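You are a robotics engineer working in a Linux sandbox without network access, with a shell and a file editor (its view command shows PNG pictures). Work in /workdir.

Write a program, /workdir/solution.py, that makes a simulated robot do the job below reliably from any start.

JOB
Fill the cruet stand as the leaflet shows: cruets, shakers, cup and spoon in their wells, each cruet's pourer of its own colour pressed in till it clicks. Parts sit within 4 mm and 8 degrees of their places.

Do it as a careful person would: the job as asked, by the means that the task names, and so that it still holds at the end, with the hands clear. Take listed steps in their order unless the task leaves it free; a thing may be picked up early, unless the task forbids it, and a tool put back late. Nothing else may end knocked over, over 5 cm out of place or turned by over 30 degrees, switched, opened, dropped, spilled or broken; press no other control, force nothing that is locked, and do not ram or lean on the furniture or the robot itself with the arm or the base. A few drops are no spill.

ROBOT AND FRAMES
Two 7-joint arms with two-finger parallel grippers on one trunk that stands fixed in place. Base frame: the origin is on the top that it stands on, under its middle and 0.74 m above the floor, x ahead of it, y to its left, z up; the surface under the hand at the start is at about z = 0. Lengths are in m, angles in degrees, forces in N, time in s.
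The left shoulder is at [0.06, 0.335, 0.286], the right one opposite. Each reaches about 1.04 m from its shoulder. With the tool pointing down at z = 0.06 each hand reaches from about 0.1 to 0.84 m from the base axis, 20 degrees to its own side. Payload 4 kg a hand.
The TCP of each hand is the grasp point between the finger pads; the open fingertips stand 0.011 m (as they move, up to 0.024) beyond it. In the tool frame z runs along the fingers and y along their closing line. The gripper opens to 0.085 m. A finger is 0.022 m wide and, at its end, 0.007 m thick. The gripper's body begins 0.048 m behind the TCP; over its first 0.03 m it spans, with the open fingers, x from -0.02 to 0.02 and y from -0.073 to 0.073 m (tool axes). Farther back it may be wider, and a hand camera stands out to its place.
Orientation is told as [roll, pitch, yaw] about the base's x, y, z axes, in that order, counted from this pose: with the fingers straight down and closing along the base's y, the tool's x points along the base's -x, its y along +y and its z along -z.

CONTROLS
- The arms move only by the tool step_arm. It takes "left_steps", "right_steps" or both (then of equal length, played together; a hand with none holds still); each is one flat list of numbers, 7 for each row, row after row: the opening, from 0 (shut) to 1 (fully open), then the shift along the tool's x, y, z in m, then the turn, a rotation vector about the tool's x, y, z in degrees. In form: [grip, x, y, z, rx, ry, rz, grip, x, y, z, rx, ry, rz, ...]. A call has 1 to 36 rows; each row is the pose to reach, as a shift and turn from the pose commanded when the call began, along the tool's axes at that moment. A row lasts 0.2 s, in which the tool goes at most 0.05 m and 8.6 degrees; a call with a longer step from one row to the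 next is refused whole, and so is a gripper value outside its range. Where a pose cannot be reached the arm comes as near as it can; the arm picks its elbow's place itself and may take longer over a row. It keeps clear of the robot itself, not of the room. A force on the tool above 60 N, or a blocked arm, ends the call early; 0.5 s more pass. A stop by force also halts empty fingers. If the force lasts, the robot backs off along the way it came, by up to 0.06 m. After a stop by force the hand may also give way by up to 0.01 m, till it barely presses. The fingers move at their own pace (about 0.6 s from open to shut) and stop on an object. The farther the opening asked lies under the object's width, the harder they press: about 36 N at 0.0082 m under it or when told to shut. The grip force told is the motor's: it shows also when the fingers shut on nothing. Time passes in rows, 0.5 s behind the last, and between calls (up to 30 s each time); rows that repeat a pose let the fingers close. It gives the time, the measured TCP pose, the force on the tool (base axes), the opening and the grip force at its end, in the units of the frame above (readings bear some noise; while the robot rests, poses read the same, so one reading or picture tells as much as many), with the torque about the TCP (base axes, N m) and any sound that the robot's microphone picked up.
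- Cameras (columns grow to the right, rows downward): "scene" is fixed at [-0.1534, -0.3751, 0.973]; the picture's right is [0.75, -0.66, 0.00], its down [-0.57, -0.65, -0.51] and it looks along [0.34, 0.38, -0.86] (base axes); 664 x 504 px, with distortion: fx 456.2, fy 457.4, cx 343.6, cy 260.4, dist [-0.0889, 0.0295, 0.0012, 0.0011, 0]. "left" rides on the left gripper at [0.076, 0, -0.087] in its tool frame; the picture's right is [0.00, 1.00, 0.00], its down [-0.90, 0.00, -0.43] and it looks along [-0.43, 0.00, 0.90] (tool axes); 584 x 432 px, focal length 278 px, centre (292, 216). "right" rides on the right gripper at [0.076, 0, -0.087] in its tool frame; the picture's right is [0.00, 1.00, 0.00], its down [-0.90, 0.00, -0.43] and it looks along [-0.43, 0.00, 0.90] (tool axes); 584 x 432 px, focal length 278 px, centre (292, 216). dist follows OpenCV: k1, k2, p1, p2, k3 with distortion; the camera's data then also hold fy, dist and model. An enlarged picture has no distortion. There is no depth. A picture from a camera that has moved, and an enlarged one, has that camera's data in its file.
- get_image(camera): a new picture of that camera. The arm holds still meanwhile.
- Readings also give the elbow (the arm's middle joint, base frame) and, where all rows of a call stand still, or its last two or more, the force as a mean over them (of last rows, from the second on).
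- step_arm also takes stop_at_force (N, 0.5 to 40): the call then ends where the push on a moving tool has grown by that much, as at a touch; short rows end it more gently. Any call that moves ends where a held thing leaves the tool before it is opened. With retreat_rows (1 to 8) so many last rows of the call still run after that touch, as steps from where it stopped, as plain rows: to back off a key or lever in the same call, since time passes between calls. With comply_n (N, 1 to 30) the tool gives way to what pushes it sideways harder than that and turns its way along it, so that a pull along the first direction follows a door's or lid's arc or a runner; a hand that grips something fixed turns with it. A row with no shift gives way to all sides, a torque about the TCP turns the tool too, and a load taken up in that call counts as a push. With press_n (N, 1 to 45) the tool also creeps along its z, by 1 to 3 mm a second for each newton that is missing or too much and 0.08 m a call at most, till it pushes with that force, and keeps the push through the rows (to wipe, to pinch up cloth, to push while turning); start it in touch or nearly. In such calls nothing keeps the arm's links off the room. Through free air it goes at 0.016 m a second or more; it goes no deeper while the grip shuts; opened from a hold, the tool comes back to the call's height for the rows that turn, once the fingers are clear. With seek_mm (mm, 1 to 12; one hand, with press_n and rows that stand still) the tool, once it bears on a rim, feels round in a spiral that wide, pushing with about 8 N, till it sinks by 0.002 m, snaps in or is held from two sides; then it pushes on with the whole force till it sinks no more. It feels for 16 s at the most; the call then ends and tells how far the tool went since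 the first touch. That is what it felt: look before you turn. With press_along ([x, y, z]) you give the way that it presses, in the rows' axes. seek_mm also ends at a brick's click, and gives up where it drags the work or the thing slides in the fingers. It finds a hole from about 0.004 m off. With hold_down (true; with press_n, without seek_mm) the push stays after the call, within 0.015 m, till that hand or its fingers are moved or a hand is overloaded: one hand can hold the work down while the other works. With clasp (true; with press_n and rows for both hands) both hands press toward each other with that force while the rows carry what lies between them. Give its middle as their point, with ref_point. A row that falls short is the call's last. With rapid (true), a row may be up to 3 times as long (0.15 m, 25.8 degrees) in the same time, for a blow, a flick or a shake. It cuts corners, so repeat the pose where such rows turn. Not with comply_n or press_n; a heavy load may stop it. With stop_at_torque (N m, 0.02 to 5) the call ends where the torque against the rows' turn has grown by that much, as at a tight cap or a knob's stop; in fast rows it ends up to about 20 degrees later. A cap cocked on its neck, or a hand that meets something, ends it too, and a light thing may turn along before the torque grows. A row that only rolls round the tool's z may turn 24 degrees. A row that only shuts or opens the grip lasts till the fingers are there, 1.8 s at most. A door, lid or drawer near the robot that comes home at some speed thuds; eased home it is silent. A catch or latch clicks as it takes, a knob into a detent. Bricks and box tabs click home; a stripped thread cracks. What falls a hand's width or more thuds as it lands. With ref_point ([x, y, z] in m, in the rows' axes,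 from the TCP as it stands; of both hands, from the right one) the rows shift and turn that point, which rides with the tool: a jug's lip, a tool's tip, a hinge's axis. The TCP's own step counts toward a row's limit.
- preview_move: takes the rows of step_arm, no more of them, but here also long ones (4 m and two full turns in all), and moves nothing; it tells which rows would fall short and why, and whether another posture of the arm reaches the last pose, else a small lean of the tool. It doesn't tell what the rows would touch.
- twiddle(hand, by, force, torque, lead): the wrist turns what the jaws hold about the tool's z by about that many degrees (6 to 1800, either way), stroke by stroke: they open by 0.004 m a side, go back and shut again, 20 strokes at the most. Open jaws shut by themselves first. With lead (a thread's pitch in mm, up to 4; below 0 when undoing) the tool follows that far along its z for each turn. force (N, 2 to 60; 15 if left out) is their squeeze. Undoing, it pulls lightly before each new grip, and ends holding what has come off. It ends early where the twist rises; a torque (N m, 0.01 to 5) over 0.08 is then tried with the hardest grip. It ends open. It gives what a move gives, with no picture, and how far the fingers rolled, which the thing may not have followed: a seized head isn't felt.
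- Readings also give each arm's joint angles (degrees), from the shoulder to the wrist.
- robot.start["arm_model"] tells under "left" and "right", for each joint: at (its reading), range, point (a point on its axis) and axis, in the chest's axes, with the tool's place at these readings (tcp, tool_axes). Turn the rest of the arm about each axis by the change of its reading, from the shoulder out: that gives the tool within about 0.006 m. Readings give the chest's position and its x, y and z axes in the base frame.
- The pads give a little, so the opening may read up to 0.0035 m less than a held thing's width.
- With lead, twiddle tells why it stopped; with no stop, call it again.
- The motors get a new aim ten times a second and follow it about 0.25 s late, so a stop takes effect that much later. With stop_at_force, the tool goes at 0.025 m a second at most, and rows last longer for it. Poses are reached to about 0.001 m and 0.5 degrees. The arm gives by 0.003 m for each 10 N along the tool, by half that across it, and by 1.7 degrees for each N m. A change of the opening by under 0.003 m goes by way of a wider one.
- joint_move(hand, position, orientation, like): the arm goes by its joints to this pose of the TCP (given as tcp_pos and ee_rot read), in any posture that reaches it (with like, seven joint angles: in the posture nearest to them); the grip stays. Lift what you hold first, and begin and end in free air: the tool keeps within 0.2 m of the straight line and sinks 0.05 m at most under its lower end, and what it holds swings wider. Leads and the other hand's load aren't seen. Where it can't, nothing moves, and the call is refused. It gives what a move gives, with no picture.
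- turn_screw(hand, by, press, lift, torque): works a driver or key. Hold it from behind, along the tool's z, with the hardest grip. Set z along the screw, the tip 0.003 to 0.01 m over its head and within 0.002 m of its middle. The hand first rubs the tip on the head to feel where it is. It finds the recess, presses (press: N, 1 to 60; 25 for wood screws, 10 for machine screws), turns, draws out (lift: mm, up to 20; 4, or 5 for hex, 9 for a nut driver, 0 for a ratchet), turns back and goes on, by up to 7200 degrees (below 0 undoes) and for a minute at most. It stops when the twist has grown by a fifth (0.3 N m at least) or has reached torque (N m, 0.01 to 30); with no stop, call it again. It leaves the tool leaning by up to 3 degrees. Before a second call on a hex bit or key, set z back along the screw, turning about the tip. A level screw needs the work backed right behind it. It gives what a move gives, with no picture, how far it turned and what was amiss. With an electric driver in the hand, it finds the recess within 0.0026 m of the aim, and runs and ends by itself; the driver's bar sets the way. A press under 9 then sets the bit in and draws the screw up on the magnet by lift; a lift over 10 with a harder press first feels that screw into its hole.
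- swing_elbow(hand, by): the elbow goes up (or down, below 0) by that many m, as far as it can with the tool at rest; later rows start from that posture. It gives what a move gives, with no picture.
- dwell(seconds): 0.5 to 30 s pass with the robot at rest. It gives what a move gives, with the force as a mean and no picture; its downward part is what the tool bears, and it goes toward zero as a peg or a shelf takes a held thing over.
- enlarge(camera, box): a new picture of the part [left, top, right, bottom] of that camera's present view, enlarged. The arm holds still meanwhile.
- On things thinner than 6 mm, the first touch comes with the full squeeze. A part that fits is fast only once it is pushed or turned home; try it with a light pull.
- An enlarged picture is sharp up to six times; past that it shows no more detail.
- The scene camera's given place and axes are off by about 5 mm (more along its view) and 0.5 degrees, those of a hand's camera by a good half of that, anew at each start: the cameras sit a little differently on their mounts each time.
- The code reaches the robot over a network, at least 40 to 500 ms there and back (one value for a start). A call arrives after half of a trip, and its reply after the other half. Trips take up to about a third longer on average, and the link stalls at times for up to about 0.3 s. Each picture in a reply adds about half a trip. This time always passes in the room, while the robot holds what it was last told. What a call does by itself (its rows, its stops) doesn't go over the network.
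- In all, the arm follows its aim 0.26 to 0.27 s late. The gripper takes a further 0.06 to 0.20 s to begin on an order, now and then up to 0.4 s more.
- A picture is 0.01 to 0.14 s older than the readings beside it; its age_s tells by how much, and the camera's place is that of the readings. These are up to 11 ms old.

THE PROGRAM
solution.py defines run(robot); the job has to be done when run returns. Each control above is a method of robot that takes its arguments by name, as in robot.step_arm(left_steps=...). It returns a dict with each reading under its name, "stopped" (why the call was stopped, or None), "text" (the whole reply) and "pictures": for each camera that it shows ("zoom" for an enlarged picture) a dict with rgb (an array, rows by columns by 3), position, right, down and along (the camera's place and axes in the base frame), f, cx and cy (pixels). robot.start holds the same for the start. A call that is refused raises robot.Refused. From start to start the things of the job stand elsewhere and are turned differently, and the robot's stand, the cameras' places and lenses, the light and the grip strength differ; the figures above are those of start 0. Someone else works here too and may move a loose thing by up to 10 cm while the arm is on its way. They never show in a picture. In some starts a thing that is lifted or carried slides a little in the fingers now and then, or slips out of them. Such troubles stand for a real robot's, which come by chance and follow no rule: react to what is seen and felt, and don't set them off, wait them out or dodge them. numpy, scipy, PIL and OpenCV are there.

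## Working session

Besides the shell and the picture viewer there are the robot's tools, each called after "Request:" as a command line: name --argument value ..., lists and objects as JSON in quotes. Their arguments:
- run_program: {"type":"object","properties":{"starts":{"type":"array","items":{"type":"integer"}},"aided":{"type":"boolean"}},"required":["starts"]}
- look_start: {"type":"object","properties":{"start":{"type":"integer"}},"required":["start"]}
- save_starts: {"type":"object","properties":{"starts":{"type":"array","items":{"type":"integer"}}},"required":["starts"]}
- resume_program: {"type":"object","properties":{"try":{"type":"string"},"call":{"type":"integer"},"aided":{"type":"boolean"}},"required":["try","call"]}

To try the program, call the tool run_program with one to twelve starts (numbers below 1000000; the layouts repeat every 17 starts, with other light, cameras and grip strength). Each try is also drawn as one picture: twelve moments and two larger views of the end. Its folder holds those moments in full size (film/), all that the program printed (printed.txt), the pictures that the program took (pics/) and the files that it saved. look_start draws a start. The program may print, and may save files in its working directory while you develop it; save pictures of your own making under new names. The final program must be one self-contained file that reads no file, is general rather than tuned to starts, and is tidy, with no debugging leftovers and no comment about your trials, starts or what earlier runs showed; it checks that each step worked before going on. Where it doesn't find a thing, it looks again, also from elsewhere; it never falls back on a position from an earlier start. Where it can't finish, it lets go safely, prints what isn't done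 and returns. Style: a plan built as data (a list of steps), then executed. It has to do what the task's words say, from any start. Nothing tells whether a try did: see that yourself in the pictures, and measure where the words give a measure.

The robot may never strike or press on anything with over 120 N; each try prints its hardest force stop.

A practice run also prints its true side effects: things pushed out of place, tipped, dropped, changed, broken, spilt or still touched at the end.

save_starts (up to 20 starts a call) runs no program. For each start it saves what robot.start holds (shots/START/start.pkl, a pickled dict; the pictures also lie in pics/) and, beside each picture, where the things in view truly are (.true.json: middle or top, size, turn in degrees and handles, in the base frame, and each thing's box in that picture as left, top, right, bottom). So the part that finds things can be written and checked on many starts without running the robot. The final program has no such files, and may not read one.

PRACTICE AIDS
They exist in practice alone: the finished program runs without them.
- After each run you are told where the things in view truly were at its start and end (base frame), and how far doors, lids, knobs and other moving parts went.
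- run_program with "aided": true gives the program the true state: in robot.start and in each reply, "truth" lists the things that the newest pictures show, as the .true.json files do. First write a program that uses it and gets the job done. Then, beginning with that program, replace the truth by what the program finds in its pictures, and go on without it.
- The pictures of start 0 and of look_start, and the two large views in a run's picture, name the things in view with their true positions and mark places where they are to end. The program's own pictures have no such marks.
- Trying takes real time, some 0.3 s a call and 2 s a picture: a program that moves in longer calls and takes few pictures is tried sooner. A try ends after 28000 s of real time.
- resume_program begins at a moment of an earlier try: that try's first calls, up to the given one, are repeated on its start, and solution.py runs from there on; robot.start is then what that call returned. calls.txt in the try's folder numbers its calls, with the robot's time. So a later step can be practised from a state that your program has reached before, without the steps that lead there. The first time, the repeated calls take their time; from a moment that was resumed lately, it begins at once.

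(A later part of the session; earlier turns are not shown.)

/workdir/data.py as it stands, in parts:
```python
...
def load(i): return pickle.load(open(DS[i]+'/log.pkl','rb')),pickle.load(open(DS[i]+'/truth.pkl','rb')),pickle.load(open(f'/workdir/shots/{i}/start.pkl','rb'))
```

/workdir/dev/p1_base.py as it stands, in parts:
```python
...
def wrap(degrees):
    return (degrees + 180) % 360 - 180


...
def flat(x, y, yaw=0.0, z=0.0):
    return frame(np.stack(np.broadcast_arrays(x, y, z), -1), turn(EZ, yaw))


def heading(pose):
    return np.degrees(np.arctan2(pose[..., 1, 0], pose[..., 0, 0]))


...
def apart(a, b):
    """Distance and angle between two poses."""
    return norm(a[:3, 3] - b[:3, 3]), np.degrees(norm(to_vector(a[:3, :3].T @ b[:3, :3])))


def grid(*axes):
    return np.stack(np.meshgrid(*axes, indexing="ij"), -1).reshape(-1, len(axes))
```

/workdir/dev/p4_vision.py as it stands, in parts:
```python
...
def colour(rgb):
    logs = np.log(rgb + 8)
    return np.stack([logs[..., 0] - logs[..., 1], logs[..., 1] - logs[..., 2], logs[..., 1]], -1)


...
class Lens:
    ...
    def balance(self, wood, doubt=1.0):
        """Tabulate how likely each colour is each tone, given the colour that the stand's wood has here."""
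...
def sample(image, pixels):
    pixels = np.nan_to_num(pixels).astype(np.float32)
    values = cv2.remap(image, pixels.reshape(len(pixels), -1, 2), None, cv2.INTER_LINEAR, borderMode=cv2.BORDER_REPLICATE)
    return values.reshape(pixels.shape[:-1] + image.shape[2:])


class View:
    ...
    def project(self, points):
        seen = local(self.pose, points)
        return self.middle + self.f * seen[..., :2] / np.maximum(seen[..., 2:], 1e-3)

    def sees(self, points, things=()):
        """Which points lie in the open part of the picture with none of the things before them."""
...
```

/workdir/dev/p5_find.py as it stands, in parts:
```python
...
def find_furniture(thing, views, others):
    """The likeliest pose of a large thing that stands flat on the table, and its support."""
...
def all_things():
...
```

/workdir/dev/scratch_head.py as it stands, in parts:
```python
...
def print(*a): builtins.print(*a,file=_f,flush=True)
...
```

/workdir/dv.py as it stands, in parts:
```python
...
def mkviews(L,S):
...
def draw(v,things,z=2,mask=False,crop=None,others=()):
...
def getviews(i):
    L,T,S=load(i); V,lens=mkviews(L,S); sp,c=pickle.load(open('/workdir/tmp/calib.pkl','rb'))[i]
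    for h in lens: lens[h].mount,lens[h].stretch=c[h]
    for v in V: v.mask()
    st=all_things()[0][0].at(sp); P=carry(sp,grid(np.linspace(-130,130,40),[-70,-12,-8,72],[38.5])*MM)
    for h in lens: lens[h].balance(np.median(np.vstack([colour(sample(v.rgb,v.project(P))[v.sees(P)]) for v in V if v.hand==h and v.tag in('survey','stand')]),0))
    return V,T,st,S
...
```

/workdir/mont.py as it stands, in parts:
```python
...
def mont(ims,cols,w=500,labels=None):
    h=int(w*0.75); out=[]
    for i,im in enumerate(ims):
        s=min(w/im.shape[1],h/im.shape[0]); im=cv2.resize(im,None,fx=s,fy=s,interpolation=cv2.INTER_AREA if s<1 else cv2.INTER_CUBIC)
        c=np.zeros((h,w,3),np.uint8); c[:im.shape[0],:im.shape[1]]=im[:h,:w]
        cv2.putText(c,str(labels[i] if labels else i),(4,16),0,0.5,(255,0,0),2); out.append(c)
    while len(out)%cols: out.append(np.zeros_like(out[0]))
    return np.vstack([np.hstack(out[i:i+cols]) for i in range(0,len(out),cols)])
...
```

```bash
cd /workdir && cat dev/p5_find.py dv.py data.py mont.py
```

```text
# ---------------------------------------------------------------- finding things

TABLE = (np.array([0.0, -0.8]), np.array([0.76, 0.8]))
UPRIGHT = np.eye(3)[None]


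def leaning(tilts, step=15, roll=0):
    """Attitudes whose z leans by these angles, to every side; at no roll their -y looks upward."""
    return np.vstack([turn(EZ, np.arange(0, 360, step)) @ turn(EX, -tilt) @ turn(EZ, roll) for tilt in tilts])


def attitudes(shape):
    """Groups of attitudes that a loose thing may rest in."""
    if shape is SPOON:
        return [leaning((62, 76, 88, 104), 7.5), leaning((80, 92), 7.5, 180)]
    groups = [UPRIGHT, leaning((90,)), leaning((20,), 30), leaning((45, 68), 20)]
    return groups + [turn(EX, 180)[None]] * (shape is not POURER)


def support(thing, views, others):
    """How well the pictures bear out the thing's edges and its tones, from 0 to 1."""
    edges, tones = np.zeros(2), np.zeros(2)
    for view in views:
        _, pixels, normals, density = view.outline(thing, others)
        if len(pixels) < 5:
            continue
        middles = pixels[:, None] + normals[:, None] * (np.maximum(0.6 * MM * density, 0.8)[:, None] * [-1, 0, 1])[..., None]
        across, along = (norm(sample(view.features, middles + way[:, None]) - sample(view.features, middles - way[:, None]))
                         for way in (normals, normals[:, ::-1] * [1, -1]))
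        edges += density.mean() * np.array([np.clip((across - along) / (across + 8), 0, 1).max(1).sum(), len(pixels)])
        for tone, marks in thing.paint:
            places, outward = moved(thing.pose, marks).transpose(1, 0, 2)
            facing = np.maximum(np.sum(outward * unit(view.pose[:3, 3] - places), 1), 0) ** 2
            facing *= density.mean() * view.sees(places + 0.5 * MM * outward, [thing, *others])
            tones += [facing @ view.lens.palette[tone][view.cell_at(places)], facing.sum()]
    return edges[0] / (edges[1] + 5000) * (0.2 + 0.8 * tones[0] / (tones[1] + 300))


class Votes:
    """For a lattice of points: in what share of the pictures each shows a tone."""

    def __init__(self, views, tones, region, heights, step, covered=()):
        self.low, self.step = np.append(region[0], heights[0]), step
        size = tuple(int(n) for n in (region[1] - region[0]) / step + 1)
        totals = np.zeros((len(heights), size[1], size[0], len(tones) + 1), np.float32)
        for view in views:
            free = view.open.copy()
            for thing in covered:
                view.paint_over(free, thing.skin)
            layers = np.dstack([view.tone(tone) * free for tone in tones] + [free]).astype(np.float32)
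            layers = cv2.GaussianBlur(layers, (0, 0), 0.3 * step * view.f / max(view.pose[2, 3], 0.15))
            camera = np.array([[view.f, 0, view.middle[0]], [0, view.f, view.middle[1]], [0, 0, 1]]) @ view.pose[:3, :3].T
            for total, z in zip(totals, heights):
                plane = camera @ np.column_stack([EX * step, EY * step, np.append(region[0], z) - view.pose[:3, 3]])
                total += cv2.warpPerspective(layers, plane, size, flags=cv2.INTER_LINEAR | cv2.WARP_INVERSE_MAP)
        self.shares = {tone: (totals[..., i] / (totals[..., -1] + 0.4)).T.copy() for i, tone in enumerate(tones)}

    def at(self, tone, points):
        cells = np.rint((points - self.low) / self.step).astype(np.int32)
        return self.shares[tone].ravel()[np.ravel_multi_index(np.moveaxis(cells, -1, 0), self.shares[tone].shape, mode="clip")]

    def peaks(self, tone, size, count):
        """The middles of the clearest blots of about this size."""
        blur = size / self.step / 3
        blots = (ndimage.gaussian_filter(self.shares[tone], (blur, blur, min(blur, 1.5)))
                 - ndimage.gaussian_filter(self.shares[tone], (2.5 * blur, 2.5 * blur, 0)))
        best = blots.max(2)
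        x, y = np.nonzero((best == ndimage.maximum_filter(best, int(3 * blur) | 1)) & (best > 0.04))
        order = np.argsort(-best[x, y])[:count]
        return self.low + self.step * np.column_stack([x, y, blots.argmax(2)[x, y]])[order]

    def climb(self, marks, halo, start, spins, shifts):
        """The best pose near start, of all these attitudes and shifts, and its worth."""
        for _ in range(4):
            poses = frame(start + shifts[:, None], spins).reshape(-1, 4, 4)
            worth = sum(self.at(tone, carry(poses, points)).sum(1) for tone, points in marks)
            worth = worth / sum(len(points) for _, points in marks) - self.at(marks[0][0], carry(poses, halo)).mean(1)
            best = poses[worth.argmax()]
            if np.allclose(best[:3, 3], start):
                break
            start = best[:3, 3]
        return worth.max(), best


def halo_of(shape, gap, count=40):
    points = shape.centre + np.random.default_rng(0).uniform(-1, 1, (6000, 3)) * (shape.reach + gap)
    return points[np.argsort(np.abs(shape.distance(points) - gap))[:count]]


def find_furniture(thing, views, others):
    """The likeliest pose of a large thing that stands flat on the table, and its support."""
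    tone, marks = thing.paint[0]
    places = marks[:, 0]
    low, high = thing.shape.skin.min(0) - 0.02, thing.shape.skin.max(0) + 0.02
    halo = rectangle(*np.array([low[0], high[0], low[1], high[1], places[:, 2].min()]) / MM, 30)[:, 0]
    heights = np.arange(places[:, 2].min(), places[:, 2].max() + 8 * MM, 8 * MM)
    votes = Votes(views, [tone], TABLE, heights, 8 * MM, others)
    spins, shifts = turn(EZ, np.arange(0, 360, 6)), grid(*[np.arange(-3, 4) * 12 * MM] * 2, [0])
    found = [(0.0, None)]
    for peak in votes.peaks(tone, 0.15, 4):
        pose = votes.climb([(tone, places)], halo, peak * [1, 1, 0], spins, shifts)[1]
        pose = votes.climb([(tone, places)], halo, pose[:3, 3], spins[:5] @ turn(EZ, -12) @ pose[:3, :3], shifts / 3)[1]
        for yaw in (0, 90, 180, 270):
            turned = fit(thing.at(pose @ flat(0, 0, yaw)), views, leeway(15, 0, 0, 5), WIDE_SEARCH, others)
            found.append((support(thing.at(turned), views, others), turned))
    return max(found, key=lambda entry: entry[0])


WIDE_SEARCH = np.array([16, 12, 8, 6, 4, 3]) * MM
NEAR_SEARCH = np.array([7, 5, 3.5, 2.5, 1.5]) * MM
FINE_SEARCH = np.array([2.5, 1.5, 1, 1]) * MM


def clearance(points, things):
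    """Distance from points to the table and to the things on it."""
    return np.minimum.reduce([points[..., 2]] + [thing.distance(points) for thing in things])


def settle(thing, views, others, reaches=NEAR_SEARCH):
    """Fit a loose thing to the pictures, upright on what is under it if it stands; gives support and pose."""
    pose = fit(thing, views, leeway(6, 5, 10, 10), reaches, others)
    gap = clearance(thing.at(pose).skin, others).min()
    best = support(thing.at(pose), views, others) / (1 + (max(abs(gap) - 2 * MM, 0) / (8 * MM)) ** 2), pose
    if thing.shape is not SPOON and angle(pose[:3, 2], EZ) < 15:
        middle = thing.at(pose).centre
        column = np.append(middle[:2], 0) + EZ * np.arange(0.0001, pose[2, 3] + 8 * MM, MM)[:, None]
        blocked = np.nonzero(clearance(column, others) < 0)[0]
        standing = flat(*middle[:2], heading(pose), (blocked[-1] + 1) * MM if len(blocked) else 0)
        standing = fit(thing.at(standing), views, leeway(4, 0, 0, 0), reaches[-3:], others)
        worth = support(thing.at(standing), views, others)
        if worth > 0.92 * best[0]:
            return worth, standing
    return best


def find_part(part, views, others, region=TABLE):
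    """The likely poses of a loose part with their support, the best first."""
    covered = [thing for thing in others if not isinstance(thing.shape, Blocks)]
    tones = list(dict.fromkeys(tone for tone, _ in part.paint))
    votes = Votes(views, tones, region, np.arange(2, 126, 4) * MM, 4 * MM, covered)
    depth = 1 * MM if part.shape is SPOON else 0.4 * part.shape.r.max()
    marks = [(tone, marks[:, 0] - depth * marks[:, 1]) for tone, marks in part.paint]
    anchor = SPOON.seat[:3, 3] if part.shape is SPOON else marks[0][1].mean(0)
    marks = [(tone, points - anchor) for tone, points in marks]
    halo, shifts = halo_of(part.shape, 9 * MM) - anchor, grid(*[np.array([-12, -4, 0, 4, 12]) * MM] * 3)
    guesses = []
    for peak in votes.peaks(tones[0], 0.03, 10):
        for spins in attitudes(part.shape):
            worth, pose = votes.climb(marks, halo, peak, spins, shifts)
            guesses.append((worth, pose @ frame(-anchor)))
    guesses.sort(key=lambda guess: -guess[0])
    found = []
    for worth, pose in guesses[:16]:
        if worth > 0.35 * guesses[0][0]:
            near = [view for view in views if view.sees(part.at(pose).skin).mean() > 0.3]
            reverse = pose @ frame(anchor, turn(EX, 180)) @ frame(-anchor)
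            for start in [pose] + [reverse] * bool(part.shape is not SPOON and abs(pose[2, 2]) < 0.3):
                found.append(settle(part.at(start), near, others))
    return sorted(found, key=lambda entry: -entry[0])


def all_things():
    wood = patch(grid(np.linspace(-125, 125, 9), [-68, -12, 70], [STAND_TOP]), EZ)
    bamboo = patch(grid(*[np.linspace(-112, 112, 6)] * 2, [12]), EZ)
    furniture = [Thing("stand", STAND, [("walnut", wood)]), Thing("drying board", DRYING_BOARD, [("bamboo", bamboo)]),
                 Thing("bamboo board", BOARD, [("bamboo", bamboo)]), Thing("leaflet", LEAFLET, [("white", LEAFLET.face)])]
    parts = [Thing(name, CRUET, [(tone, CRUET.band(10, 25, 40, 76, 86, 96, 110))]) for name, tone in CRUETS.items()]
    parts += [Thing(tone + " pourer", POURER, [(tone, POURER.band(17, 22, 27, 29)), ("black", POURER.band(7))])
              for tone in CRUETS.values()]
    parts += [Thing(name, SHAKER, [("steel", disc(68, 14)), (tone, SHAKER.band(12, 30, 48))])
              for name, tone in (("pepper shaker", "black"), ("salt shaker", "white"))]
    parts += [Thing("cup", CUP, [("steel", np.vstack([disc(56, 27), disc(56, 18), CUP.band(28)]))]),
              Thing("spoon", SPOON, [("steel", SPOON.face)])]
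    return furniture, parts


CRUETS = {"oil cruet": "green", "balsamic cruet": "purple", "lemon cruet": "yellow", "syrup cruet": "orange"}
"""dev helpers"""
import sys,glob,pickle,time
for f in sorted(glob.glob('/workdir/dev/p[0-9]_*.py')): exec(compile(open(f).read(),f,'exec'))
from data import load
from mont import mont
np.set_printoptions(precision=2,suppress=True,linewidth=160)
NAMES={'cup':'steel mixing cup','spoon':'steel tablespoon','stand':'cruet stand'}
def mkviews(L,S):
    K={h:Kinematics(S,h) for h in HANDS}; lens={}; V=[]
    for P in L:
        h=P['hand']; tool=frame(*P['tcp'])
        if h not in lens: lens[h]=Lens(P,tool)
        o=other(h)
        body=np.vstack([TRUNK,placed(tool,np.vstack([finger_capsules(P['width']),PALM])),K[h].capsules(P['q'][h])[:3],K[o].capsules(P['q'][o]),placed(K[o].forward(P['q'][o])[2],np.vstack([finger_capsules(0.085),PALM,CAMERA_BODY]))])
        v=View(P,lens[h],tool,body); v.tag=P['tag']; v.hand=h; v.raw=P['rgb']; V.append(v)
    return V,lens
def draw(v,things,z=2,mask=False,crop=None,others=()):
    im=cv2.resize(np.ascontiguousarray(v.raw[...,::-1]),None,fx=z,fy=z,interpolation=cv2.INTER_CUBIC)
    if mask:
        m=cv2.resize(v.open,None,fx=z,fy=z,interpolation=cv2.INTER_NEAREST)==0; im[m]=im[m]*0.7+np.array([70,20,0])
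    for t in things:
        if t.pose is None: continue
        for p in v.outline(t,[o for o in others if o.name!=t.name and o.pose is not None])[1]: cv2.circle(im,tuple(np.round(((p+0.5)*z-0.5)*16).astype(int)),18,(255,0,0) if 'stand' not in t.name else (255,255,0),-1,cv2.LINE_AA,4)
    if crop is not None:
        c=(v.project(crop.centre[None])[0]+0.5)*z; r=crop.shape.reach*1.15*v.f/local(v.pose,crop.centre)[2]*z
        im=cv2.getRectSubPix(im,(int(r*2.66),int(r*2)),(float(c[0]),float(c[1])))
    return im
def getviews(i):
    L,T,S=load(i); V,lens=mkviews(L,S); sp,c=pickle.load(open('/workdir/tmp/calib.pkl','rb'))[i]
    for h in lens: lens[h].mount,lens[h].stretch=c[h]
    for v in V: v.mask()
    st=all_things()[0][0].at(sp); P=carry(sp,grid(np.linspace(-130,130,40),[-70,-12,-8,72],[38.5])*MM)
    for h in lens: lens[h].balance(np.median(np.vstack([colour(sample(v.rgb,v.project(P))[v.sees(P)]) for v in V if v.hand==h and v.tag in('survey','stand')]),0))
    return V,T,st,S
def truthpose(t,length,sign=1):
    yaw,tilt=t['yaw'],t['tilt']
    R=turn(EZ,yaw)@turn(EX,tilt*sign) if tilt else turn(EZ,yaw)
    return frame(np.array(t['centre'])-R[:,2]*length/2,R)
PARTS={'oil cruet':(CRUET,'green'),'balsamic cruet':(CRUET,'purple'),'lemon cruet':(CRUET,'yellow'),'syrup cruet':(CRUET,'orange'),
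 'green pourer':(POURER,'green'),'purple pourer':(POURER,'purple'),'yellow pourer':(POURER,'yellow'),'orange pourer':(POURER,'orange'),
 'salt shaker':(SHAKER,'white'),'pepper shaker':(SHAKER,'black'),'cup':(CUP,'steel'),'spoon':(SPOON,'steel')}
def edgescore(t,views,others=()):
    s=[]
    for v in views:
        pl,px,n,den=v.outline(t,others)
        if len(pl): m,c=v.edge_near(px,n,np.full(len(px),2.0)); s.append(c*np.exp(-(m/1.0)**2))
    return np.concatenate(s).mean() if s else 0
import glob,pickle
DS=sorted(glob.glob('/workdir/runs/00[789]_start*'),key=lambda d:int(d.split('start')[1])%17)
def load(i): return pickle.load(open(DS[i]+'/log.pkl','rb')),pickle.load(open(DS[i]+'/truth.pkl','rb')),pickle.load(open(f'/workdir/shots/{i}/start.pkl','rb'))
import sys,cv2,numpy as np
def mont(ims,cols,w=500,labels=None):
    h=int(w*0.75); out=[]
    for i,im in enumerate(ims):
        s=min(w/im.shape[1],h/im.shape[0]); im=cv2.resize(im,None,fx=s,fy=s,interpolation=cv2.INTER_AREA if s<1 else cv2.INTER_CUBIC)
        c=np.zeros((h,w,3),np.uint8); c[:im.shape[0],:im.shape[1]]=im[:h,:w]
        cv2.putText(c,str(labels[i] if labels else i),(4,16),0,0.5,(255,0,0),2); out.append(c)
    while len(out)%cols: out.append(np.zeros_like(out[0]))
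    return np.vstack([np.hstack(out[i:i+cols]) for i in range(0,len(out),cols)])
if __name__=='__main__':
    out,cols,w=sys.argv[1],int(sys.argv[2]),int(sys.argv[3]); fs=sys.argv[4:]
    cv2.imwrite(out,mont([cv2.imread(f) for f in fs],cols,w,[f.split('/')[-1][:-4] for f in fs]))
```

```bash
cd /workdir && cat dev/scratch_head.py | head -150; cat dev/collect1.py | tail -70; ls start0/pics; cat shots/0/pics/*left.true.json | head -60
```

```text
import numpy as np, time, pickle, cv2
import builtins
_f=open("out.txt","w")
def print(*a): builtins.print(*a,file=_f,flush=True)
from scipy.spatial.transform import Rotation as Rot
R0=np.diag([-1.,1,-1])
def rot(v): return Rot.from_rotvec(v).as_matrix()
def rpy2R(a): return Rot.from_euler('xyz',a,degrees=True).as_matrix()@R0
def R2rpy(R): return Rot.from_matrix(R@R0).as_euler('xyz',degrees=True)
def unit(v): v=np.asarray(v,float); return v/np.linalg.norm(v)
class Bot:
    def __init__(s,robot):
        s.r=robot; s.last=dict(robot.start); s.grip={'left':1.,'right':1.}; s.log=[]
    def upd(s,r):
        s.last.update({k:v for k,v in r.items() if k!='pictures'}); return r
    def pose(s,h): return np.array(s.last[h+'_tcp_pos']),rpy2R(s.last[h+'_ee_rot'])
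    def q(s,h): return np.array(s.last[h+'_joint angles'])
    def move(s,h,p,R,step=0.04,astep=8,hold=1,**kw):
        p0,Ra=s.pose(h); d=Ra.T@(np.asarray(p)-p0); w=Rot.from_matrix(Ra.T@R).as_rotvec()
        n=max(1,int(np.ceil(max(np.linalg.norm(d)/step,np.degrees(np.linalg.norm(w))/astep))))
        rows=[]
        for i in list(range(1,n+1))+[n]*hold: rows+=[s.grip[h],*(d*i/n),*np.degrees(w*i/n)]
        r=s.upd(s.r.step_arm(**{h+'_steps':[float(x) for x in rows]},**kw))
        p1,R1=s.pose(h)
        print('move',h,np.round(p,4),'err mm',np.round((p1-p)*1e3,1),'deg',np.round(np.degrees(Rot.from_matrix(R1@R.T).as_rotvec()),2),r['stopped'],'q',s.q(h),'t',r['clock'])
        return r
    def jmove(s,h,p,R,like=None):
        kw={} if like is None else {'like':[float(x) for x in like]}
        try: r=s.upd(s.r.joint_move(hand=h,position=[float(x) for x in p],orientation=[float(x) for x in R2rpy(R)],**kw))
        except s.r.Refused as e: print('refused',e); return None
        p1,R1=s.pose(h)
        print('jmove',h,np.round(p,4),'err mm',np.round((p1-p)*1e3,1),'deg',np.round(np.degrees(Rot.from_matrix(R1@R.T).as_rotvec()),2),r['stopped'],'q',s.q(h),'t',r['clock'])
        return r
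    def setgrip(s,h,g):
        s.grip[h]=g
        r=s.upd(s.r.step_arm(**{h+'_steps':[g,0,0,0,0,0,0]})); print('grip',g,r[h+'_width'],r[h+'_grasp_force']); return r
    def pic(s,h,box=None,tag=''):
        r=s.r.get_image(camera=h) if box is None else s.r.enlarge(camera=h,box=[int(x) for x in box])
        P=r['pictures'][h if box is None else 'zoom']; P['hand']=h; P['tag']=tag
        if h!='scene': P['tcp']=s.pose(h); P['width']=s.last[h+'_width']
        P['truth']=r.get('truth'); s.log.append(P); return P
    def save(s): pickle.dump(s.log,open('log.pkl','wb'))
CAMP=np.array([0.076,0,-0.087]); CAMR=np.array([[0,1,0],[-0.9026,0,-0.4305],[-0.4305,0,0.9026]]).T
def view_pose(target,dist,az,elev,ahead=0):
    """camera looks at target along azimuth az, elev deg below the horizon (>90: past vertical)"""
    a,e=np.radians([az,elev]); al=np.array([np.cos(a)*np.cos(e),np.sin(a)*np.cos(e),-np.sin(e)])
    right=np.array([-np.sin(a),np.cos(a),0]); down=np.cross(al,right)
    Rc=np.stack([right,down,al],1); c=np.asarray(target)-al*dist
    Rc=Rc@rot([-np.radians(ahead),0,0])
    R=Rc@CAMR.T
    U,_,V=np.linalg.svd(R); R=U@V
    return c-R@CAMP,R
def proj(P,X):
    d=np.asarray(X)-P['position']; z=d@P['along']
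    return np.stack([P['cx']+P['f']*(d@P['right'])/z,P['cy']+P['f']*(d@P['down'])/z],-1)
def rots(axis,ang):
    a=np.asarray(axis,float); K=np.array([[0,-a[2],a[1]],[a[2],0,-a[0]],[-a[1],a[0],0]])
    ang=np.asarray(ang)[...,None,None]
    return np.eye(3)+np.sin(ang)*K+(1-np.cos(ang))*(K@K)
class Kin:
    def __init__(s,start,h):
        m=start['arm_model'][h]; C=np.array(start['chest axes']).T; c=np.array(start['chest position'])
        s.at=np.array(m['at']); s.lim=np.array(m['range']); s.pt=np.array(m['point'])@C.T+c
        s.ax=np.array([unit(a) for a in m['axis']])@C.T; s.tcp=C@m['tcp']+c; s.Rt=C@np.array(m['tool_axes']).T
        s.sg=np.array([-1,1,1,1,1,1,1.]) if s.ax[0,2]<0 else np.array([1,1,-1,1,-1,1,-1.])
        P,A,p,R=s.fk(np.zeros(7))
        s.S=np.array([P[0,0],P[0,1],P[1,2]]); s.L1=P[3,2]-P[1,2]; s.L2=P[5,2]-P[3,2]; s.L3=p[2]-P[5,2]; s.Rz=R
    def fk(s,q):
        q=np.asarray(q,float); R=np.broadcast_to(np.eye(3),q.shape[:-1]+(3,3)); t=np.zeros(q.shape[:-1]+(3,)); P=[];A=[]
        for i in range(7):
            P.append(R@s.pt[i]+t); A.append(R@s.ax[i])
            R=R@rots(s.ax[i],np.radians(q[...,i]-s.at[i])); t=P[-1]-R@s.pt[i]
        return np.stack(P,-2),np.stack(A,-2),R@s.tcp+t,R@s.Rt
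    def ik(s,p,R,sw=np.arange(-90,91,15)):
        W=p-s.L3*R[:,2]; d=W-s.S; L=np.linalg.norm(d); n=d/L
        if L>s.L1+s.L2-0.005 or L<0.2: return np.zeros((0,7))
        a=(s.L1**2-s.L2**2+L*L)/(2*L); r=np.sqrt(s.L1**2-a*a)
        u=unit(np.array([0,0,1])-n[2]*n); v=np.cross(n,u); sw=np.radians(sw)[:,None]
        E=a*n+r*(np.cos(sw)*u+np.sin(sw)*v); out=[]; Z=[0,0,1];Y=[0,1,0]
        for b1 in (1,-1):
            q1=np.arctan2(b1*E[:,1],b1*E[:,0]); q2=b1*np.arccos(E[:,2]/s.L1); M=rots(Z,q1)@rots(Y,q2)
            f=np.einsum('nji,nj->ni',M,d-E)/s.L2; q3=np.arctan2(f[:,1],f[:,0]); q4=np.arccos(f[:,2])
            M=M@rots(Z,q3)@rots(Y,q4); N=M.transpose(0,2,1)@R@s.Rz.T
            for b2 in (1,-1):
                q5=np.arctan2(b2*N[:,1,2],b2*N[:,0,2]); q6=b2*np.arccos(np.clip(N[:,2,2],-1,1)); q7=np.arctan2(b2*N[:,2,1],-b2*N[:,2,0])
                out.append(np.degrees(np.stack([q1,q2,q3,q4,q5,q6,q7],1))*s.sg)
        q=np.vstack(out); return q[np.all((q>s.lim[:,0]+3)&(q<s.lim[:,1]-3),1)]
    def refine(s,q,p,R):
        for _ in range(3):
            P,A,pp,RR=s.fk(q)
            J=np.concatenate([np.cross(A,pp[:,None]-P),A],2).transpose(0,2,1)
            e=np.concatenate([p-pp,Rot.from_matrix(R@RR.transpose(0,2,1)).as_rotvec()],1)
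            q=q+np.degrees((J.transpose(0,2,1)@np.linalg.solve(J@J.transpose(0,2,1)+1e-5*np.eye(6),e[...,None]))[...,0])
        return q
def go(b,K,h,p,R):
    k=K[h]; q=k.ik(np.asarray(p,float),R,np.arange(-45,46,7.5))
    if not len(q): print('no ik',h,p); return False
    q=k.refine(q,np.asarray(p,float),R); q=q[np.all((q>k.lim[:,0]+3)&(q<k.lim[:,1]-3),1)]
    if len(q): q=q[k.fk(q)[0][:,3,1]>-0.37]
    if not len(q): print('no ik',h,p); return False
    q0=b.q(h); c=np.abs(q-q0).sum(1)+300*np.abs(k.fk(q)[0][:,3,2]-0.7); q=q[np.argmin(c)]
    t0=b.last['clock']; w=time.time()
    r=b.jmove(h,p,R,like=q)
    if r is None: return False
    print('   like',np.round(q,1),'dq max',np.abs(q-q0).max().round(0),np.abs(q-q0).argmax(),'dt',round(r['clock']-t0,1),'real',round(time.time()-w,1))
    return True
        m=start['arm_model'][h]; C=np.array(start['chest axes']).T; c=np.array(start['chest position'])
        s.at=np.array(m['at']); s.lim=np.array(m['range']); s.pt=np.array(m['point'])@C.T+c
        s.ax=np.array([unit(a) for a in m['axis']])@C.T; s.tcp=C@m['tcp']+c; s.Rt=C@np.array(m['tool_axes']).T
        s.sg=np.array([-1,1,1,1,1,1,1.]) if s.ax[0,2]<0 else np.array([1,1,-1,1,-1,1,-1.])
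        P,A,p,R=s.fk(np.zeros(7))
        s.S=np.array([P[0,0],P[0,1],P[1,2]]); s.L1=P[3,2]-P[1,2]; s.L2=P[5,2]-P[3,2]; s.L3=p[2]-P[5,2]; s.Rz=R
    def fk(s,q):
        q=np.asarray(q,float); R=np.broadcast_to(np.eye(3),q.shape[:-1]+(3,3)); t=np.zeros(q.shape[:-1]+(3,)); P=[];A=[]
        for i in range(7):
            P.append(R@s.pt[i]+t); A.append(R@s.ax[i])
            R=R@rots(s.ax[i],np.radians(q[...,i]-s.at[i])); t=P[-1]-R@s.pt[i]
        return np.stack(P,-2),np.stack(A,-2),R@s.tcp+t,R@s.Rt
    def ik(s,p,R,sw=np.arange(-90,91,15)):
        W=p-s.L3*R[:,2]; d=W-s.S; L=np.linalg.norm(d); n=d/L
        if L>s.L1+s.L2-0.005 or L<0.2: return np.zeros((0,7))
        a=(s.L1**2-s.L2**2+L*L)/(2*L); r=np.sqrt(s.L1**2-a*a)
        u=unit(np.array([0,0,1])-n[2]*n); v=np.cross(n,u); sw=np.radians(sw)[:,None]
        E=a*n+r*(np.cos(sw)*u+np.sin(sw)*v); out=[]; Z=[0,0,1];Y=[0,1,0]
        for b1 in (1,-1):
            q1=np.arctan2(b1*E[:,1],b1*E[:,0]); q2=b1*np.arccos(E[:,2]/s.L1); M=rots(Z,q1)@rots(Y,q2)
            f=np.einsum('nji,nj->ni',M,d-E)/s.L2; q3=np.arctan2(f[:,1],f[:,0]); q4=np.arccos(f[:,2])
            M=M@rots(Z,q3)@rots(Y,q4); N=M.transpose(0,2,1)@R@s.Rz.T
            for b2 in (1,-1):
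                q5=np.arctan2(b2*N[:,1,2],b2*N[:,0,2]); q6=b2*np.arccos(np.clip(N[:,2,2],-1,1)); q7=np.arctan2(b2*N[:,2,1],-b2*N[:,2,0])
                out.append(np.degrees(np.stack([q1,q2,q3,q4,q5,q6,q7],1))*s.sg)
        q=np.vstack(out); return q[np.all((q>s.lim[:,0]+3)&(q<s.lim[:,1]-3),1)]
    def refine(s,q,p,R):
        for _ in range(3):
            P,A,pp,RR=s.fk(q)
            J=np.concatenate([np.cross(A,pp[:,None]-P),A],2).transpose(0,2,1)
            e=np.concatenate([p-pp,Rot.from_matrix(R@RR.transpose(0,2,1)).as_rotvec()],1)
            q=q+np.degrees((J.transpose(0,2,1)@np.linalg.solve(J@J.transpose(0,2,1)+1e-5*np.eye(6),e[...,None]))[...,0])
        return q
def go(b,K,h,p,R):
    k=K[h]; q=k.ik(np.asarray(p,float),R,np.arange(-45,46,7.5))
    if not len(q): print('no ik',h,p); return False
    q=k.refine(q,np.asarray(p,float),R); q=q[np.all((q>k.lim[:,0]+3)&(q<k.lim[:,1]-3),1)]
    if len(q): q=q[k.fk(q)[0][:,3,1]>-0.37]
    if not len(q): print('no ik',h,p); return False
    q0=b.q(h); c=np.abs(q-q0).sum(1)+300*np.abs(k.fk(q)[0][:,3,2]-0.7); q=q[np.argmin(c)]
    t0=b.last['clock']; w=time.time()
    r=b.jmove(h,p,R,like=q)
    if r is None: return False
    print('   like',np.round(q,1),'dq max',np.abs(q-q0).max().round(0),np.abs(q-q0).argmax(),'dt',round(r['clock']-t0,1),'real',round(time.time()-w,1))
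    return True
def run(robot):
    w=time.time()
    b=Bot(robot); K={h:Kin(robot.start,h) for h in ('left','right')}
    T={t['name']:t for t in robot.start['truth']}
    def view(h,p,R,tag,box=None):
        if go(b,K,h,p,R):
            b.upd(robot.dwell(seconds=0.5)); P=b.pic(h,box,tag=tag); P['q']={a:b.q(a) for a in K}; T.update({t['name']:t for t in P['truth']}); return P
    def camview(h,c,az,el):
        p,R=view_pose(c,0,az,el); return view(h,p,R,'survey')
    for x,y in ((0.56,0.08),(0.38,0.15),(0.38,0.5),(0.56,0.45)): camview('left',[x,y,0.52],180,62 if x>0.5 else 80)
    for x,y in ((0.56,-0.33),(0.38,-0.36),(0.38,-0.12),(0.56,-0.05)): camview('right',[x,y,0.52],180,62 if x>0.5 else 80)
    c=np.array(T['cruet stand']['centre'])+[0,0,0.019]
    for h,azs,names in (('right',(180,-90,90),('steel mixing cup','steel tablespoon','green pourer','purple pourer','yellow pourer','orange pourer')),('left',(180,90,-90),('salt shaker','pepper shaker','oil cruet','balsamic cruet','lemon cruet','syrup cruet'))):
        for a,dist,el in zip(azs,(0.42,0.3,0.33),(85,75,65)):
            p,R=view_pose(c,dist,a,el,ahead=12); view(h,p,R,'stand')
        for n in names:
            if n not in T: continue
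            c1=np.array(T[n]['centre'])
            for a,el in ((180,80),(180,60),(135,65),(-135,65),(-90,65),(90,65)):
                p,R=view_pose(c1,0.26,a,el,ahead=8)
                if p[1]<-0.42 or (p-0.3*R[:,2])[1]<-0.41 or (p[0]>0.5 and p[2]<0.2 and abs(p[1]-T['leaflet']['centre'][1])<0.3) or p[2]<0.17: continue
                if view(h,p,R,n,[292-135,177-100,292+135,177+100]): break
        if h=='right': go(b,K,'right',[0.38,-0.36,0.36],rpy2R([0,0,180]))
    print('real',time.time()-w)
    b.save(); pickle.dump(T,open('truth.pkl','wb'))
000_left.json
000_left.png
000_right.json
000_right.png
000_scene.json
000_scene.png
{"time_s": 0.0, "things": [{"name": "cruet stand", "centre": [0.322, 0.069, 0.019], "size": [0.27, 0.15, 0.038], "yaw": -93.0, "tilt": 0, "foot_top_z": [0.0, 0.038], "box": [105, 0, 343, 122]}, {"name": "oil cruet", "centre": [0.457, 0.24, 0.071], "size": [0.044, 0.044, 0.118], "yaw": 36.0, "tilt": 0, "foot_top_z": [0.012, 0.13], "box": [339, 142, 386, 193]}, {"name": "balsamic cruet", "centre": [0.39, 0.538, 0.059], "size": [0.044, 0.044, 0.118], "yaw": 90.0, "tilt": 0, "foot_top_z": [0.0, 0.118], "box": [548, 92, 584, 129]}, {"name": "lemon cruet", "centre": [0.2, 0.432, 0.059], "size": [0.044, 0.044, 0.118], "yaw": 11.0, "tilt": 0, "foot_top_z": [0.0, 0.118]}, {"name": "syrup cruet", "centre": [0.262, 0.269, 0.071], "size": [0.044, 0.044, 0.118], "yaw": -105.0, "tilt": 0, "foot_top_z": [0.012, 0.13], "box": [375, 0, 421, 17]}, {"name": "steel mixing cup", "centre": [0.193, -0.181, 0.028], "size": [0.058, 0.057, 0.056], "yaw": -32.0, "tilt": 0, "foot_top_z": [0.0, 0.056]}, {"name": "steel tablespoon", "centre": [0.288, -0.117, 0.024], "size": [0.045, 0.018, 0.133], "yaw": 104.0, "tilt": 93, "foot_top_z": [0.009, 0.04], "box": [52, 0, 101, 80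]}, {"name": "salt shaker", "centre": [0.306, 0.335, 0.047], "size": [0.035, 0.035, 0.069], "yaw": 127.0, "tilt": 0, "foot_top_z": [0.012, 0.081], "box": [425, 10, 485, 54]}, {"name": "pepper shaker", "centre": [0.181, 0.206, 0.035], "size": [0.035, 0.035, 0.069], "yaw": -59.0, "tilt": 0, "foot_top_z": [0.0, 0.069]}, {"name": "green pourer", "centre": [0.205, -0.346, 0.029], "size": [0.027, 0.027, 0.058], "yaw": 59.0, "tilt": 0, "foot_top_z": [0.0, 0.058]}, {"name": "purple pourer", "centre": [0.488, -0.341, 0.041], "size": [0.027, 0.027, 0.058], "yaw": -26.0, "tilt": 0, "foot_top_z": [0.012, 0.07]}, {"name": "yellow pourer", "centre": [0.2, -0.262, 0.029], "size": [0.027, 0.027, 0.058], "yaw": 152.0, "tilt": 0, "foot_top_z": [0.0, 0.058]}, {"name": "orange pourer", "centre": [0.442, -0.252, 0.041], "size": [0.027, 0.027, 0.058], "yaw": 15.0, "tilt": 0, "foot_top_z": [0.012, 0.07], "box": [0, 140, 26, 160]}, {"name": "drying board", "centre": [0.372, -0.238, 0.018], "size": [0.25, 0.25, 0.036], "yaw": -90.0, "tilt": 0, "foot_top_z": [0.0, 0.036], "box": [0, 0, 128, 182]}, {"name": "leaflet", "centre": [0.62, 0.042, 0.133], "size": [0.42, 0.193, 0.265], "yaw": -92.0, "tilt": 0, "foot_top_z": [0.0, 0.265], "box": [9, 193, 391, 432]}, {"name": "bamboo board", "centre": [0.359, 0.361, 0.006], "size": [0.25, 0.25, 0.012], "yaw": -90.0, "tilt": 0, "foot_top_z": [0.0, 0.012], "box": [350, 0, 569, 174]}]}
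```

View /workdir/start0/pics/000_scene.png

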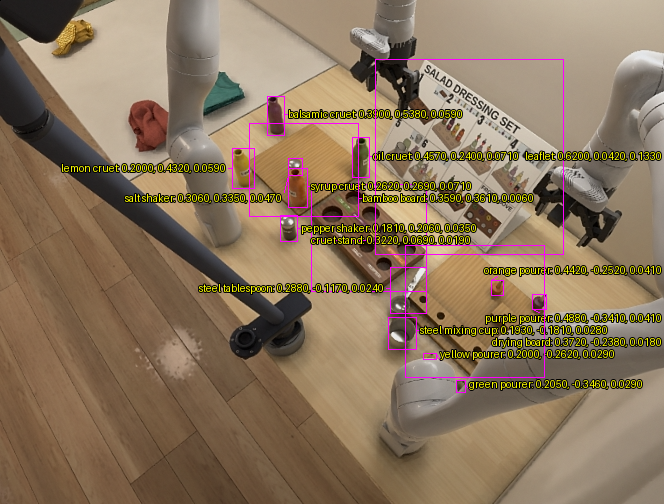

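```bash
cd /workdir && cat > t15.py <<'EOF'
from dv import *
lay=[int(a) for a in sys.argv[1:]] or range(17)
for i in lay:
    L,T,S=load(i); V,lens=mkviews(L,S)
    sv=[v for v in V if v.tag=='survey']
    t0=time.time()
    P=grid(np.linspace(0.1,0.5,30),np.linspace(-0.4,0.45,50),[0])
    for h in lens:
        c=np.median(np.vstack([colour(sample(v.rgb,v.project(P))[v.sees(P)]) for v in sv if v.hand==h]),0)
        lens[h].balance(c-[-0.17,-0.09,0.55],2.0)
    furn,parts=all_things()
    t1=time.time()
    s,pose=find_furniture(furn[0],sv,[])
    sp=pickle.load(open('tmp/calib.pkl','rb'))[i][0]
    print(i,'bal %.1f find %.1f'%(t1-t0,time.time()-t1),'stand sup %.2f'%s,np.array(apart(pose,sp))*[1000,1])
    V,T,st,S=getviews(i); sv=[v for v in V if v.tag=='survey']; others=[st]
    for f in furn[1:]:
        t1=time.time(); s,pose=find_furniture(f,sv,others); t=T[f.name]
        print('    ',f.name,'sup %.2f'%s,(pose[:2,3]-t['centre'][:2])*1000,'yaw %.1f'%wrap(heading(pose)-t['yaw']),'%.1f'%(time.time()-t1))
        others.append(f.at(pose))
EOF
python t15.py 2>&1 | tail -70
```

```text
0 bal 0.3 find 0.7 stand sup 0.56 [2.67 0.2 ]
     drying board sup 0.47 [1.3 0.5] yaw -0.6 0.7
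     bamboo board sup 0.40 [-0.59  0.2 ] yaw -89.8 0.2
     leaflet sup 0.22 [-72.97 707.39] yaw -42.5 0.8
1 bal 0.2 find 0.6 stand sup 0.47 [2.9  0.16]
     drying board sup 0.43 [0.3  0.25] yaw -0.9 0.7
     bamboo board sup 0.48 [ 0.26 -0.76] yaw -90.3 0.2
     leaflet sup 0.31 [-212.39 -703.99] yaw -91.1 0.7
2 bal 0.2 find 0.8 stand sup 0.62 [1.41 0.13]
     drying board sup 0.48 [0.54 0.39] yaw -0.5 0.7
     bamboo board sup 0.44 [-0.08  0.04] yaw 89.8 0.4
     leaflet sup 0.08 [-88.26   2.21] yaw -178.3 0.9
3 bal 0.2 find 0.6 stand sup 0.52 [2.2  0.17]
     drying board sup 0.48 [ 1.43 -0.14] yaw -0.3 0.7
     bamboo board sup 0.39 [ 1.71 -0.4 ] yaw -89.6 0.2
     leaflet sup 0.24 [ 3.83 34.75] yaw -0.3 0.8
4 bal 0.2 find 0.7 stand sup 0.56 [4.5  0.01]
     drying board sup 0.51 [0.84 0.11] yaw -0.3 0.9
     bamboo board sup 0.46 [0.91 1.01] yaw -90.4 0.4
     leaflet sup 0.27 [  0.79 111.01] yaw 0.2 0.8
5 bal 0.2 find 0.7 stand sup 0.60 [1.09 0.04]
     drying board sup 0.38 [0.99 0.18] yaw -0.1 0.7
     bamboo board sup 0.43 [1.02 0.34] yaw -179.9 0.2
     leaflet sup 0.19 [-73.68 698.44] yaw -40.3 0.8
6 bal 0.2 find 0.4 stand sup 0.41 [3.2  0.04]
     drying board sup 0.46 [0.85 0.6 ] yaw -0.6 0.8
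     bamboo board sup 0.48 [-0.78  0.92] yaw -179.9 0.3
     leaflet sup 0.37 [-1.04  0.26] yaw 0.4 0.9
7 bal 0.2 find 1.0 stand sup 0.55 [2.2  0.07]
     drying board sup 0.48 [ 0.36 -0.69] yaw -0.2 0.6
     bamboo board sup 0.44 [0.26 0.74] yaw -0.6 0.6
     leaflet sup 0.17 [ 8.03 64.44] yaw 4.3 0.7
8 bal 0.2 find 0.6 stand sup 0.56 [1.35 0.35]
     drying board sup 0.43 [0.72 1.27] yaw -0.4 0.6
     bamboo board sup 0.43 [ 1.49 -0.1 ] yaw -90.5 0.2
     leaflet sup 0.14 [-94.36  40.25] yaw 177.4 0.8
9 bal 0.2 find 0.6 stand sup 0.24 [ 17.53 179.9 ]
     drying board sup 0.44 [1.28 0.54] yaw -0.5 0.7
     bamboo board sup 0.45 [0.3  1.58] yaw -90.0 0.2
     leaflet sup 0.35 [7.86 0.32] yaw 0.8 0.8
10 bal 0.2 find 0.7 stand sup 0.56 [2.28 0.31]
     drying board sup 0.45 [0.87 0.36] yaw -0.5 0.7
     bamboo board sup 0.43 [0.13 0.69] yaw -0.2 0.4
     leaflet sup 0.32 [4.06 9.84] yaw -1.8 0.8
11 bal 0.2 find 0.6 stand sup 0.60 [1.49 0.13]
     drying board sup 0.52 [1.26 1.07] yaw -0.5 0.8
     bamboo board sup 0.48 [ 0.37 -0.79] yaw 179.7 0.2
     leaflet sup 0.14 [-14.76 758.89] yaw -16.5 0.8
12 bal 0.2 find 0.7 stand sup 0.50 [1.97 0.03]
     drying board sup 0.49 [ 0.43 -0.08] yaw -0.2 0.7
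     bamboo board sup 0.45 [-0.24 -0.08] yaw 179.1 0.3
     leaflet sup 0.11 [-328.93  781.93] yaw -173.3 0.8
13 bal 0.2 find 0.7 stand sup 0.59 [3.71 0.12]
     drying board sup 0.51 [0.8  0.33] yaw -0.4 0.7
     bamboo board sup 0.50 [-0.57  0.83] yaw -0.5 0.2
     leaflet sup 0.11 [-337.05  788.4 ] yaw 4.9 0.8
14 bal 0.3 find 0.8 stand sup 0.48 [0.63 0.02]
     drying board sup 0.49 [1.1  0.04] yaw -0.5 0.7
     bamboo board sup 0.47 [0.55 0.7 ] yaw -90.1 0.2
     leaflet sup 0.13 [-89.98  10.62] yaw 178.1 0.8
15 bal 0.2 find 0.8 stand sup 0.59 [3.48 0.2 ]
     drying board sup 0.41 [ 1.31 -0.2 ] yaw -0.3 0.7
     bamboo board sup 0.42 [0.17 0.85] yaw 89.6 0.2
     leaflet sup 0.12 [-69.45  42.62] yaw 178.3 0.8
16 bal 0.2 find 0.7 stand sup 0.53 [5.95 0.  ]
     drying board sup 0.55 [0.65 0.45] yaw -0.1 0.7
     bamboo board sup 0.46 [ 0.2  -1.47] yaw 0.3 0.3
     leaflet sup 0.24 [ 1.22 75.15] yaw 0.4 0.8
```

```bash
cd /workdir && cat > t16.py <<'EOF'
from dv import *
i=int(sys.argv[1])
V,T,st,S=getviews(i); sv=[v for v in V if v.tag=='survey']
furn,parts=all_things(); t=T['leaflet']
lf=furn[3].at(flat(*t['centre'][:2],t['yaw']))
ims=[draw(v,[lf,st],1) for v in sv]
ims+=[np.ascontiguousarray(S['pictures'][c]['rgb'][...,::-1]) for c in ('left','right','scene')]
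cv2.imwrite('tmp/a.png',mont(ims,4,480))
EOF
python t16.py 9; python - <<'EOF'
import sys; sys.path.insert(0,'/workdir')
from data import load
for i in range(17):
    L,T,S=load(i); t=T['leaflet']; print(i,t['centre'],t['yaw'],t['size'],'| stand',T['cruet stand']['centre'][:2],T['cruet stand']['yaw'],'| L',S['left_tcp_pos'],S['left_ee_rot'],'R',S['right_tcp_pos'],S['right_ee_rot'])
EOF
```

```text
0 [0.62, 0.042, 0.133] -92.0 [0.42, 0.193, 0.265] | stand [0.322, 0.069] -93.0 | L [0.4353, 0.1484, 0.3404] [0.0, 0.0, 0.0] R [0.4612, -0.2873, 0.3104] [0.0, 0.0, 0.0]
1 [0.63, -0.084, 0.133] -89.0 [0.42, 0.193, 0.265] | stand [0.277, -0.098] 2.0 | L [0.5419, -0.041, 0.3054] [0.0, 0.0, 0.0] R [0.3943, -0.4878, 0.3405] [0.0, 0.0, 0.0]
2 [0.623, 0.101, 0.133] -92.0 [0.42, 0.193, 0.265] | stand [0.34, 0.125] -179.0 | L [0.5112, 0.3634, 0.2601] [0.0, 0.0, 0.0] R [0.4329, -0.155, 0.3145] [0.0, 0.0, 0.0]
3 [0.628, 0.0, 0.133] -90.0 [0.42, 0.193, 0.265] | stand [0.23, 0.01] -86.0 | L [0.5374, 0.0799, 0.3467] [0.0, 0.0, 0.0] R [0.3635, -0.2817, 0.3265] [0.0, 0.0, 0.0]
4 [0.615, 0.054, 0.133] -91.0 [0.42, 0.193, 0.265] | stand [0.316, 0.058] -90.0 | L [0.4432, 0.1225, 0.3128] [0.0, 0.0, 0.0] R [0.4726, -0.2686, 0.3406] [0.0, 0.0, 0.0]
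5 [0.628, 0.064, 0.133] -89.0 [0.42, 0.193, 0.265] | stand [0.259, 0.023] -180.0 | L [0.403, 0.2214, 0.3322] [0.0, 0.0, 0.0] R [0.4351, -0.1484, 0.3313] [0.0, 0.0, 0.0]
6 [0.619, 0.03, 0.133] -90.0 [0.42, 0.193, 0.265] | stand [0.35, 0.039] -16.0 | L [0.3672, 0.082, 0.3334] [0.0, 0.0, 0.0] R [0.4389, -0.3203, 0.3594] [0.0, 0.0, 0.0]
7 [0.613, -0.071, 0.133] -93.0 [0.42, 0.193, 0.265] | stand [0.308, -0.05] -90.0 | L [0.4598, 0.012, 0.3596] [0.0, 0.0, 0.0] R [0.4687, -0.3773, 0.2954] [0.0, -0.1, 0.1]
8 [0.625, -0.118, 0.133] -89.0 [0.42, 0.193, 0.265] | stand [0.192, -0.132] 171.0 | L [0.4575, -0.0455, 0.3748] [0.0, 0.0, 0.0] R [0.3523, -0.5258, 0.3582] [0.0, 0.0, 0.0]
9 [0.567, 0.019, 0.133] -90.0 [0.42, 0.193, 0.265] | stand [0.235, 0.022] -91.0 | L [0.4599, 0.0034, 0.3625] [0.0, 0.0, 0.0] R [0.4671, -0.4701, 0.3446] [0.0, 0.0, 0.0]
10 [0.621, 0.099, 0.133] -93.0 [0.42, 0.193, 0.265] | stand [0.21, 0.084] -172.0 | L [0.4399, 0.1341, 0.3442] [0.0, 0.0, 0.0] R [0.4501, -0.3046, 0.3142] [0.0, 0.0, 0.0]
11 [0.613, -0.022, 0.133] -90.0 [0.42, 0.193, 0.265] | stand [0.287, -0.059] -90.0 | L [0.4594, 0.0232, 0.3752] [-0.1, 0.0, 0.1] R [0.4541, -0.4326, 0.3673] [0.0, 0.0, 0.1]
12 [0.61, -0.032, 0.133] -89.0 [0.42, 0.193, 0.265] | stand [0.316, -0.042] -90.0 | L [0.4581, 0.0397, 0.3601] [-0.1, -0.1, 0.1] R [0.4512, -0.303, 0.3725] [0.0, 0.0, 0.0]
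13 [0.609, -0.029, 0.133] -87.0 [0.42, 0.193, 0.265] | stand [0.287, -0.031] -94.0 | L [0.5378, -0.077, 0.3173] [0.0, 0.0, 0.0] R [0.3532, -0.5009, 0.2538] [0.0, 0.0, 0.0]
14 [0.626, 0.119, 0.133] -89.0 [0.42, 0.193, 0.265] | stand [0.235, 0.111] -87.0 | L [0.5142, 0.359, 0.3032] [0.0, 0.0, 0.0] R [0.4542, -0.0727, 0.2929] [0.0, 0.0, 0.0]
15 [0.608, 0.132, 0.133] -88.0 [0.42, 0.193, 0.265] | stand [0.245, 0.163] 74.0 | L [0.4229, 0.1808, 0.3333] [-0.1, -0.1, 0.1] R [0.3615, -0.1041, 0.3494] [0.0, 0.0, 0.0]
16 [0.615, -0.07, 0.133] -92.0 [0.42, 0.193, 0.265] | stand [0.31, -0.008] -20.0 | L [0.4595, 0.0179, 0.3748] [0.0, 0.0, 0.0] R [0.4739, -0.3875, 0.3299] [0.0, -0.1, 0.1]
```

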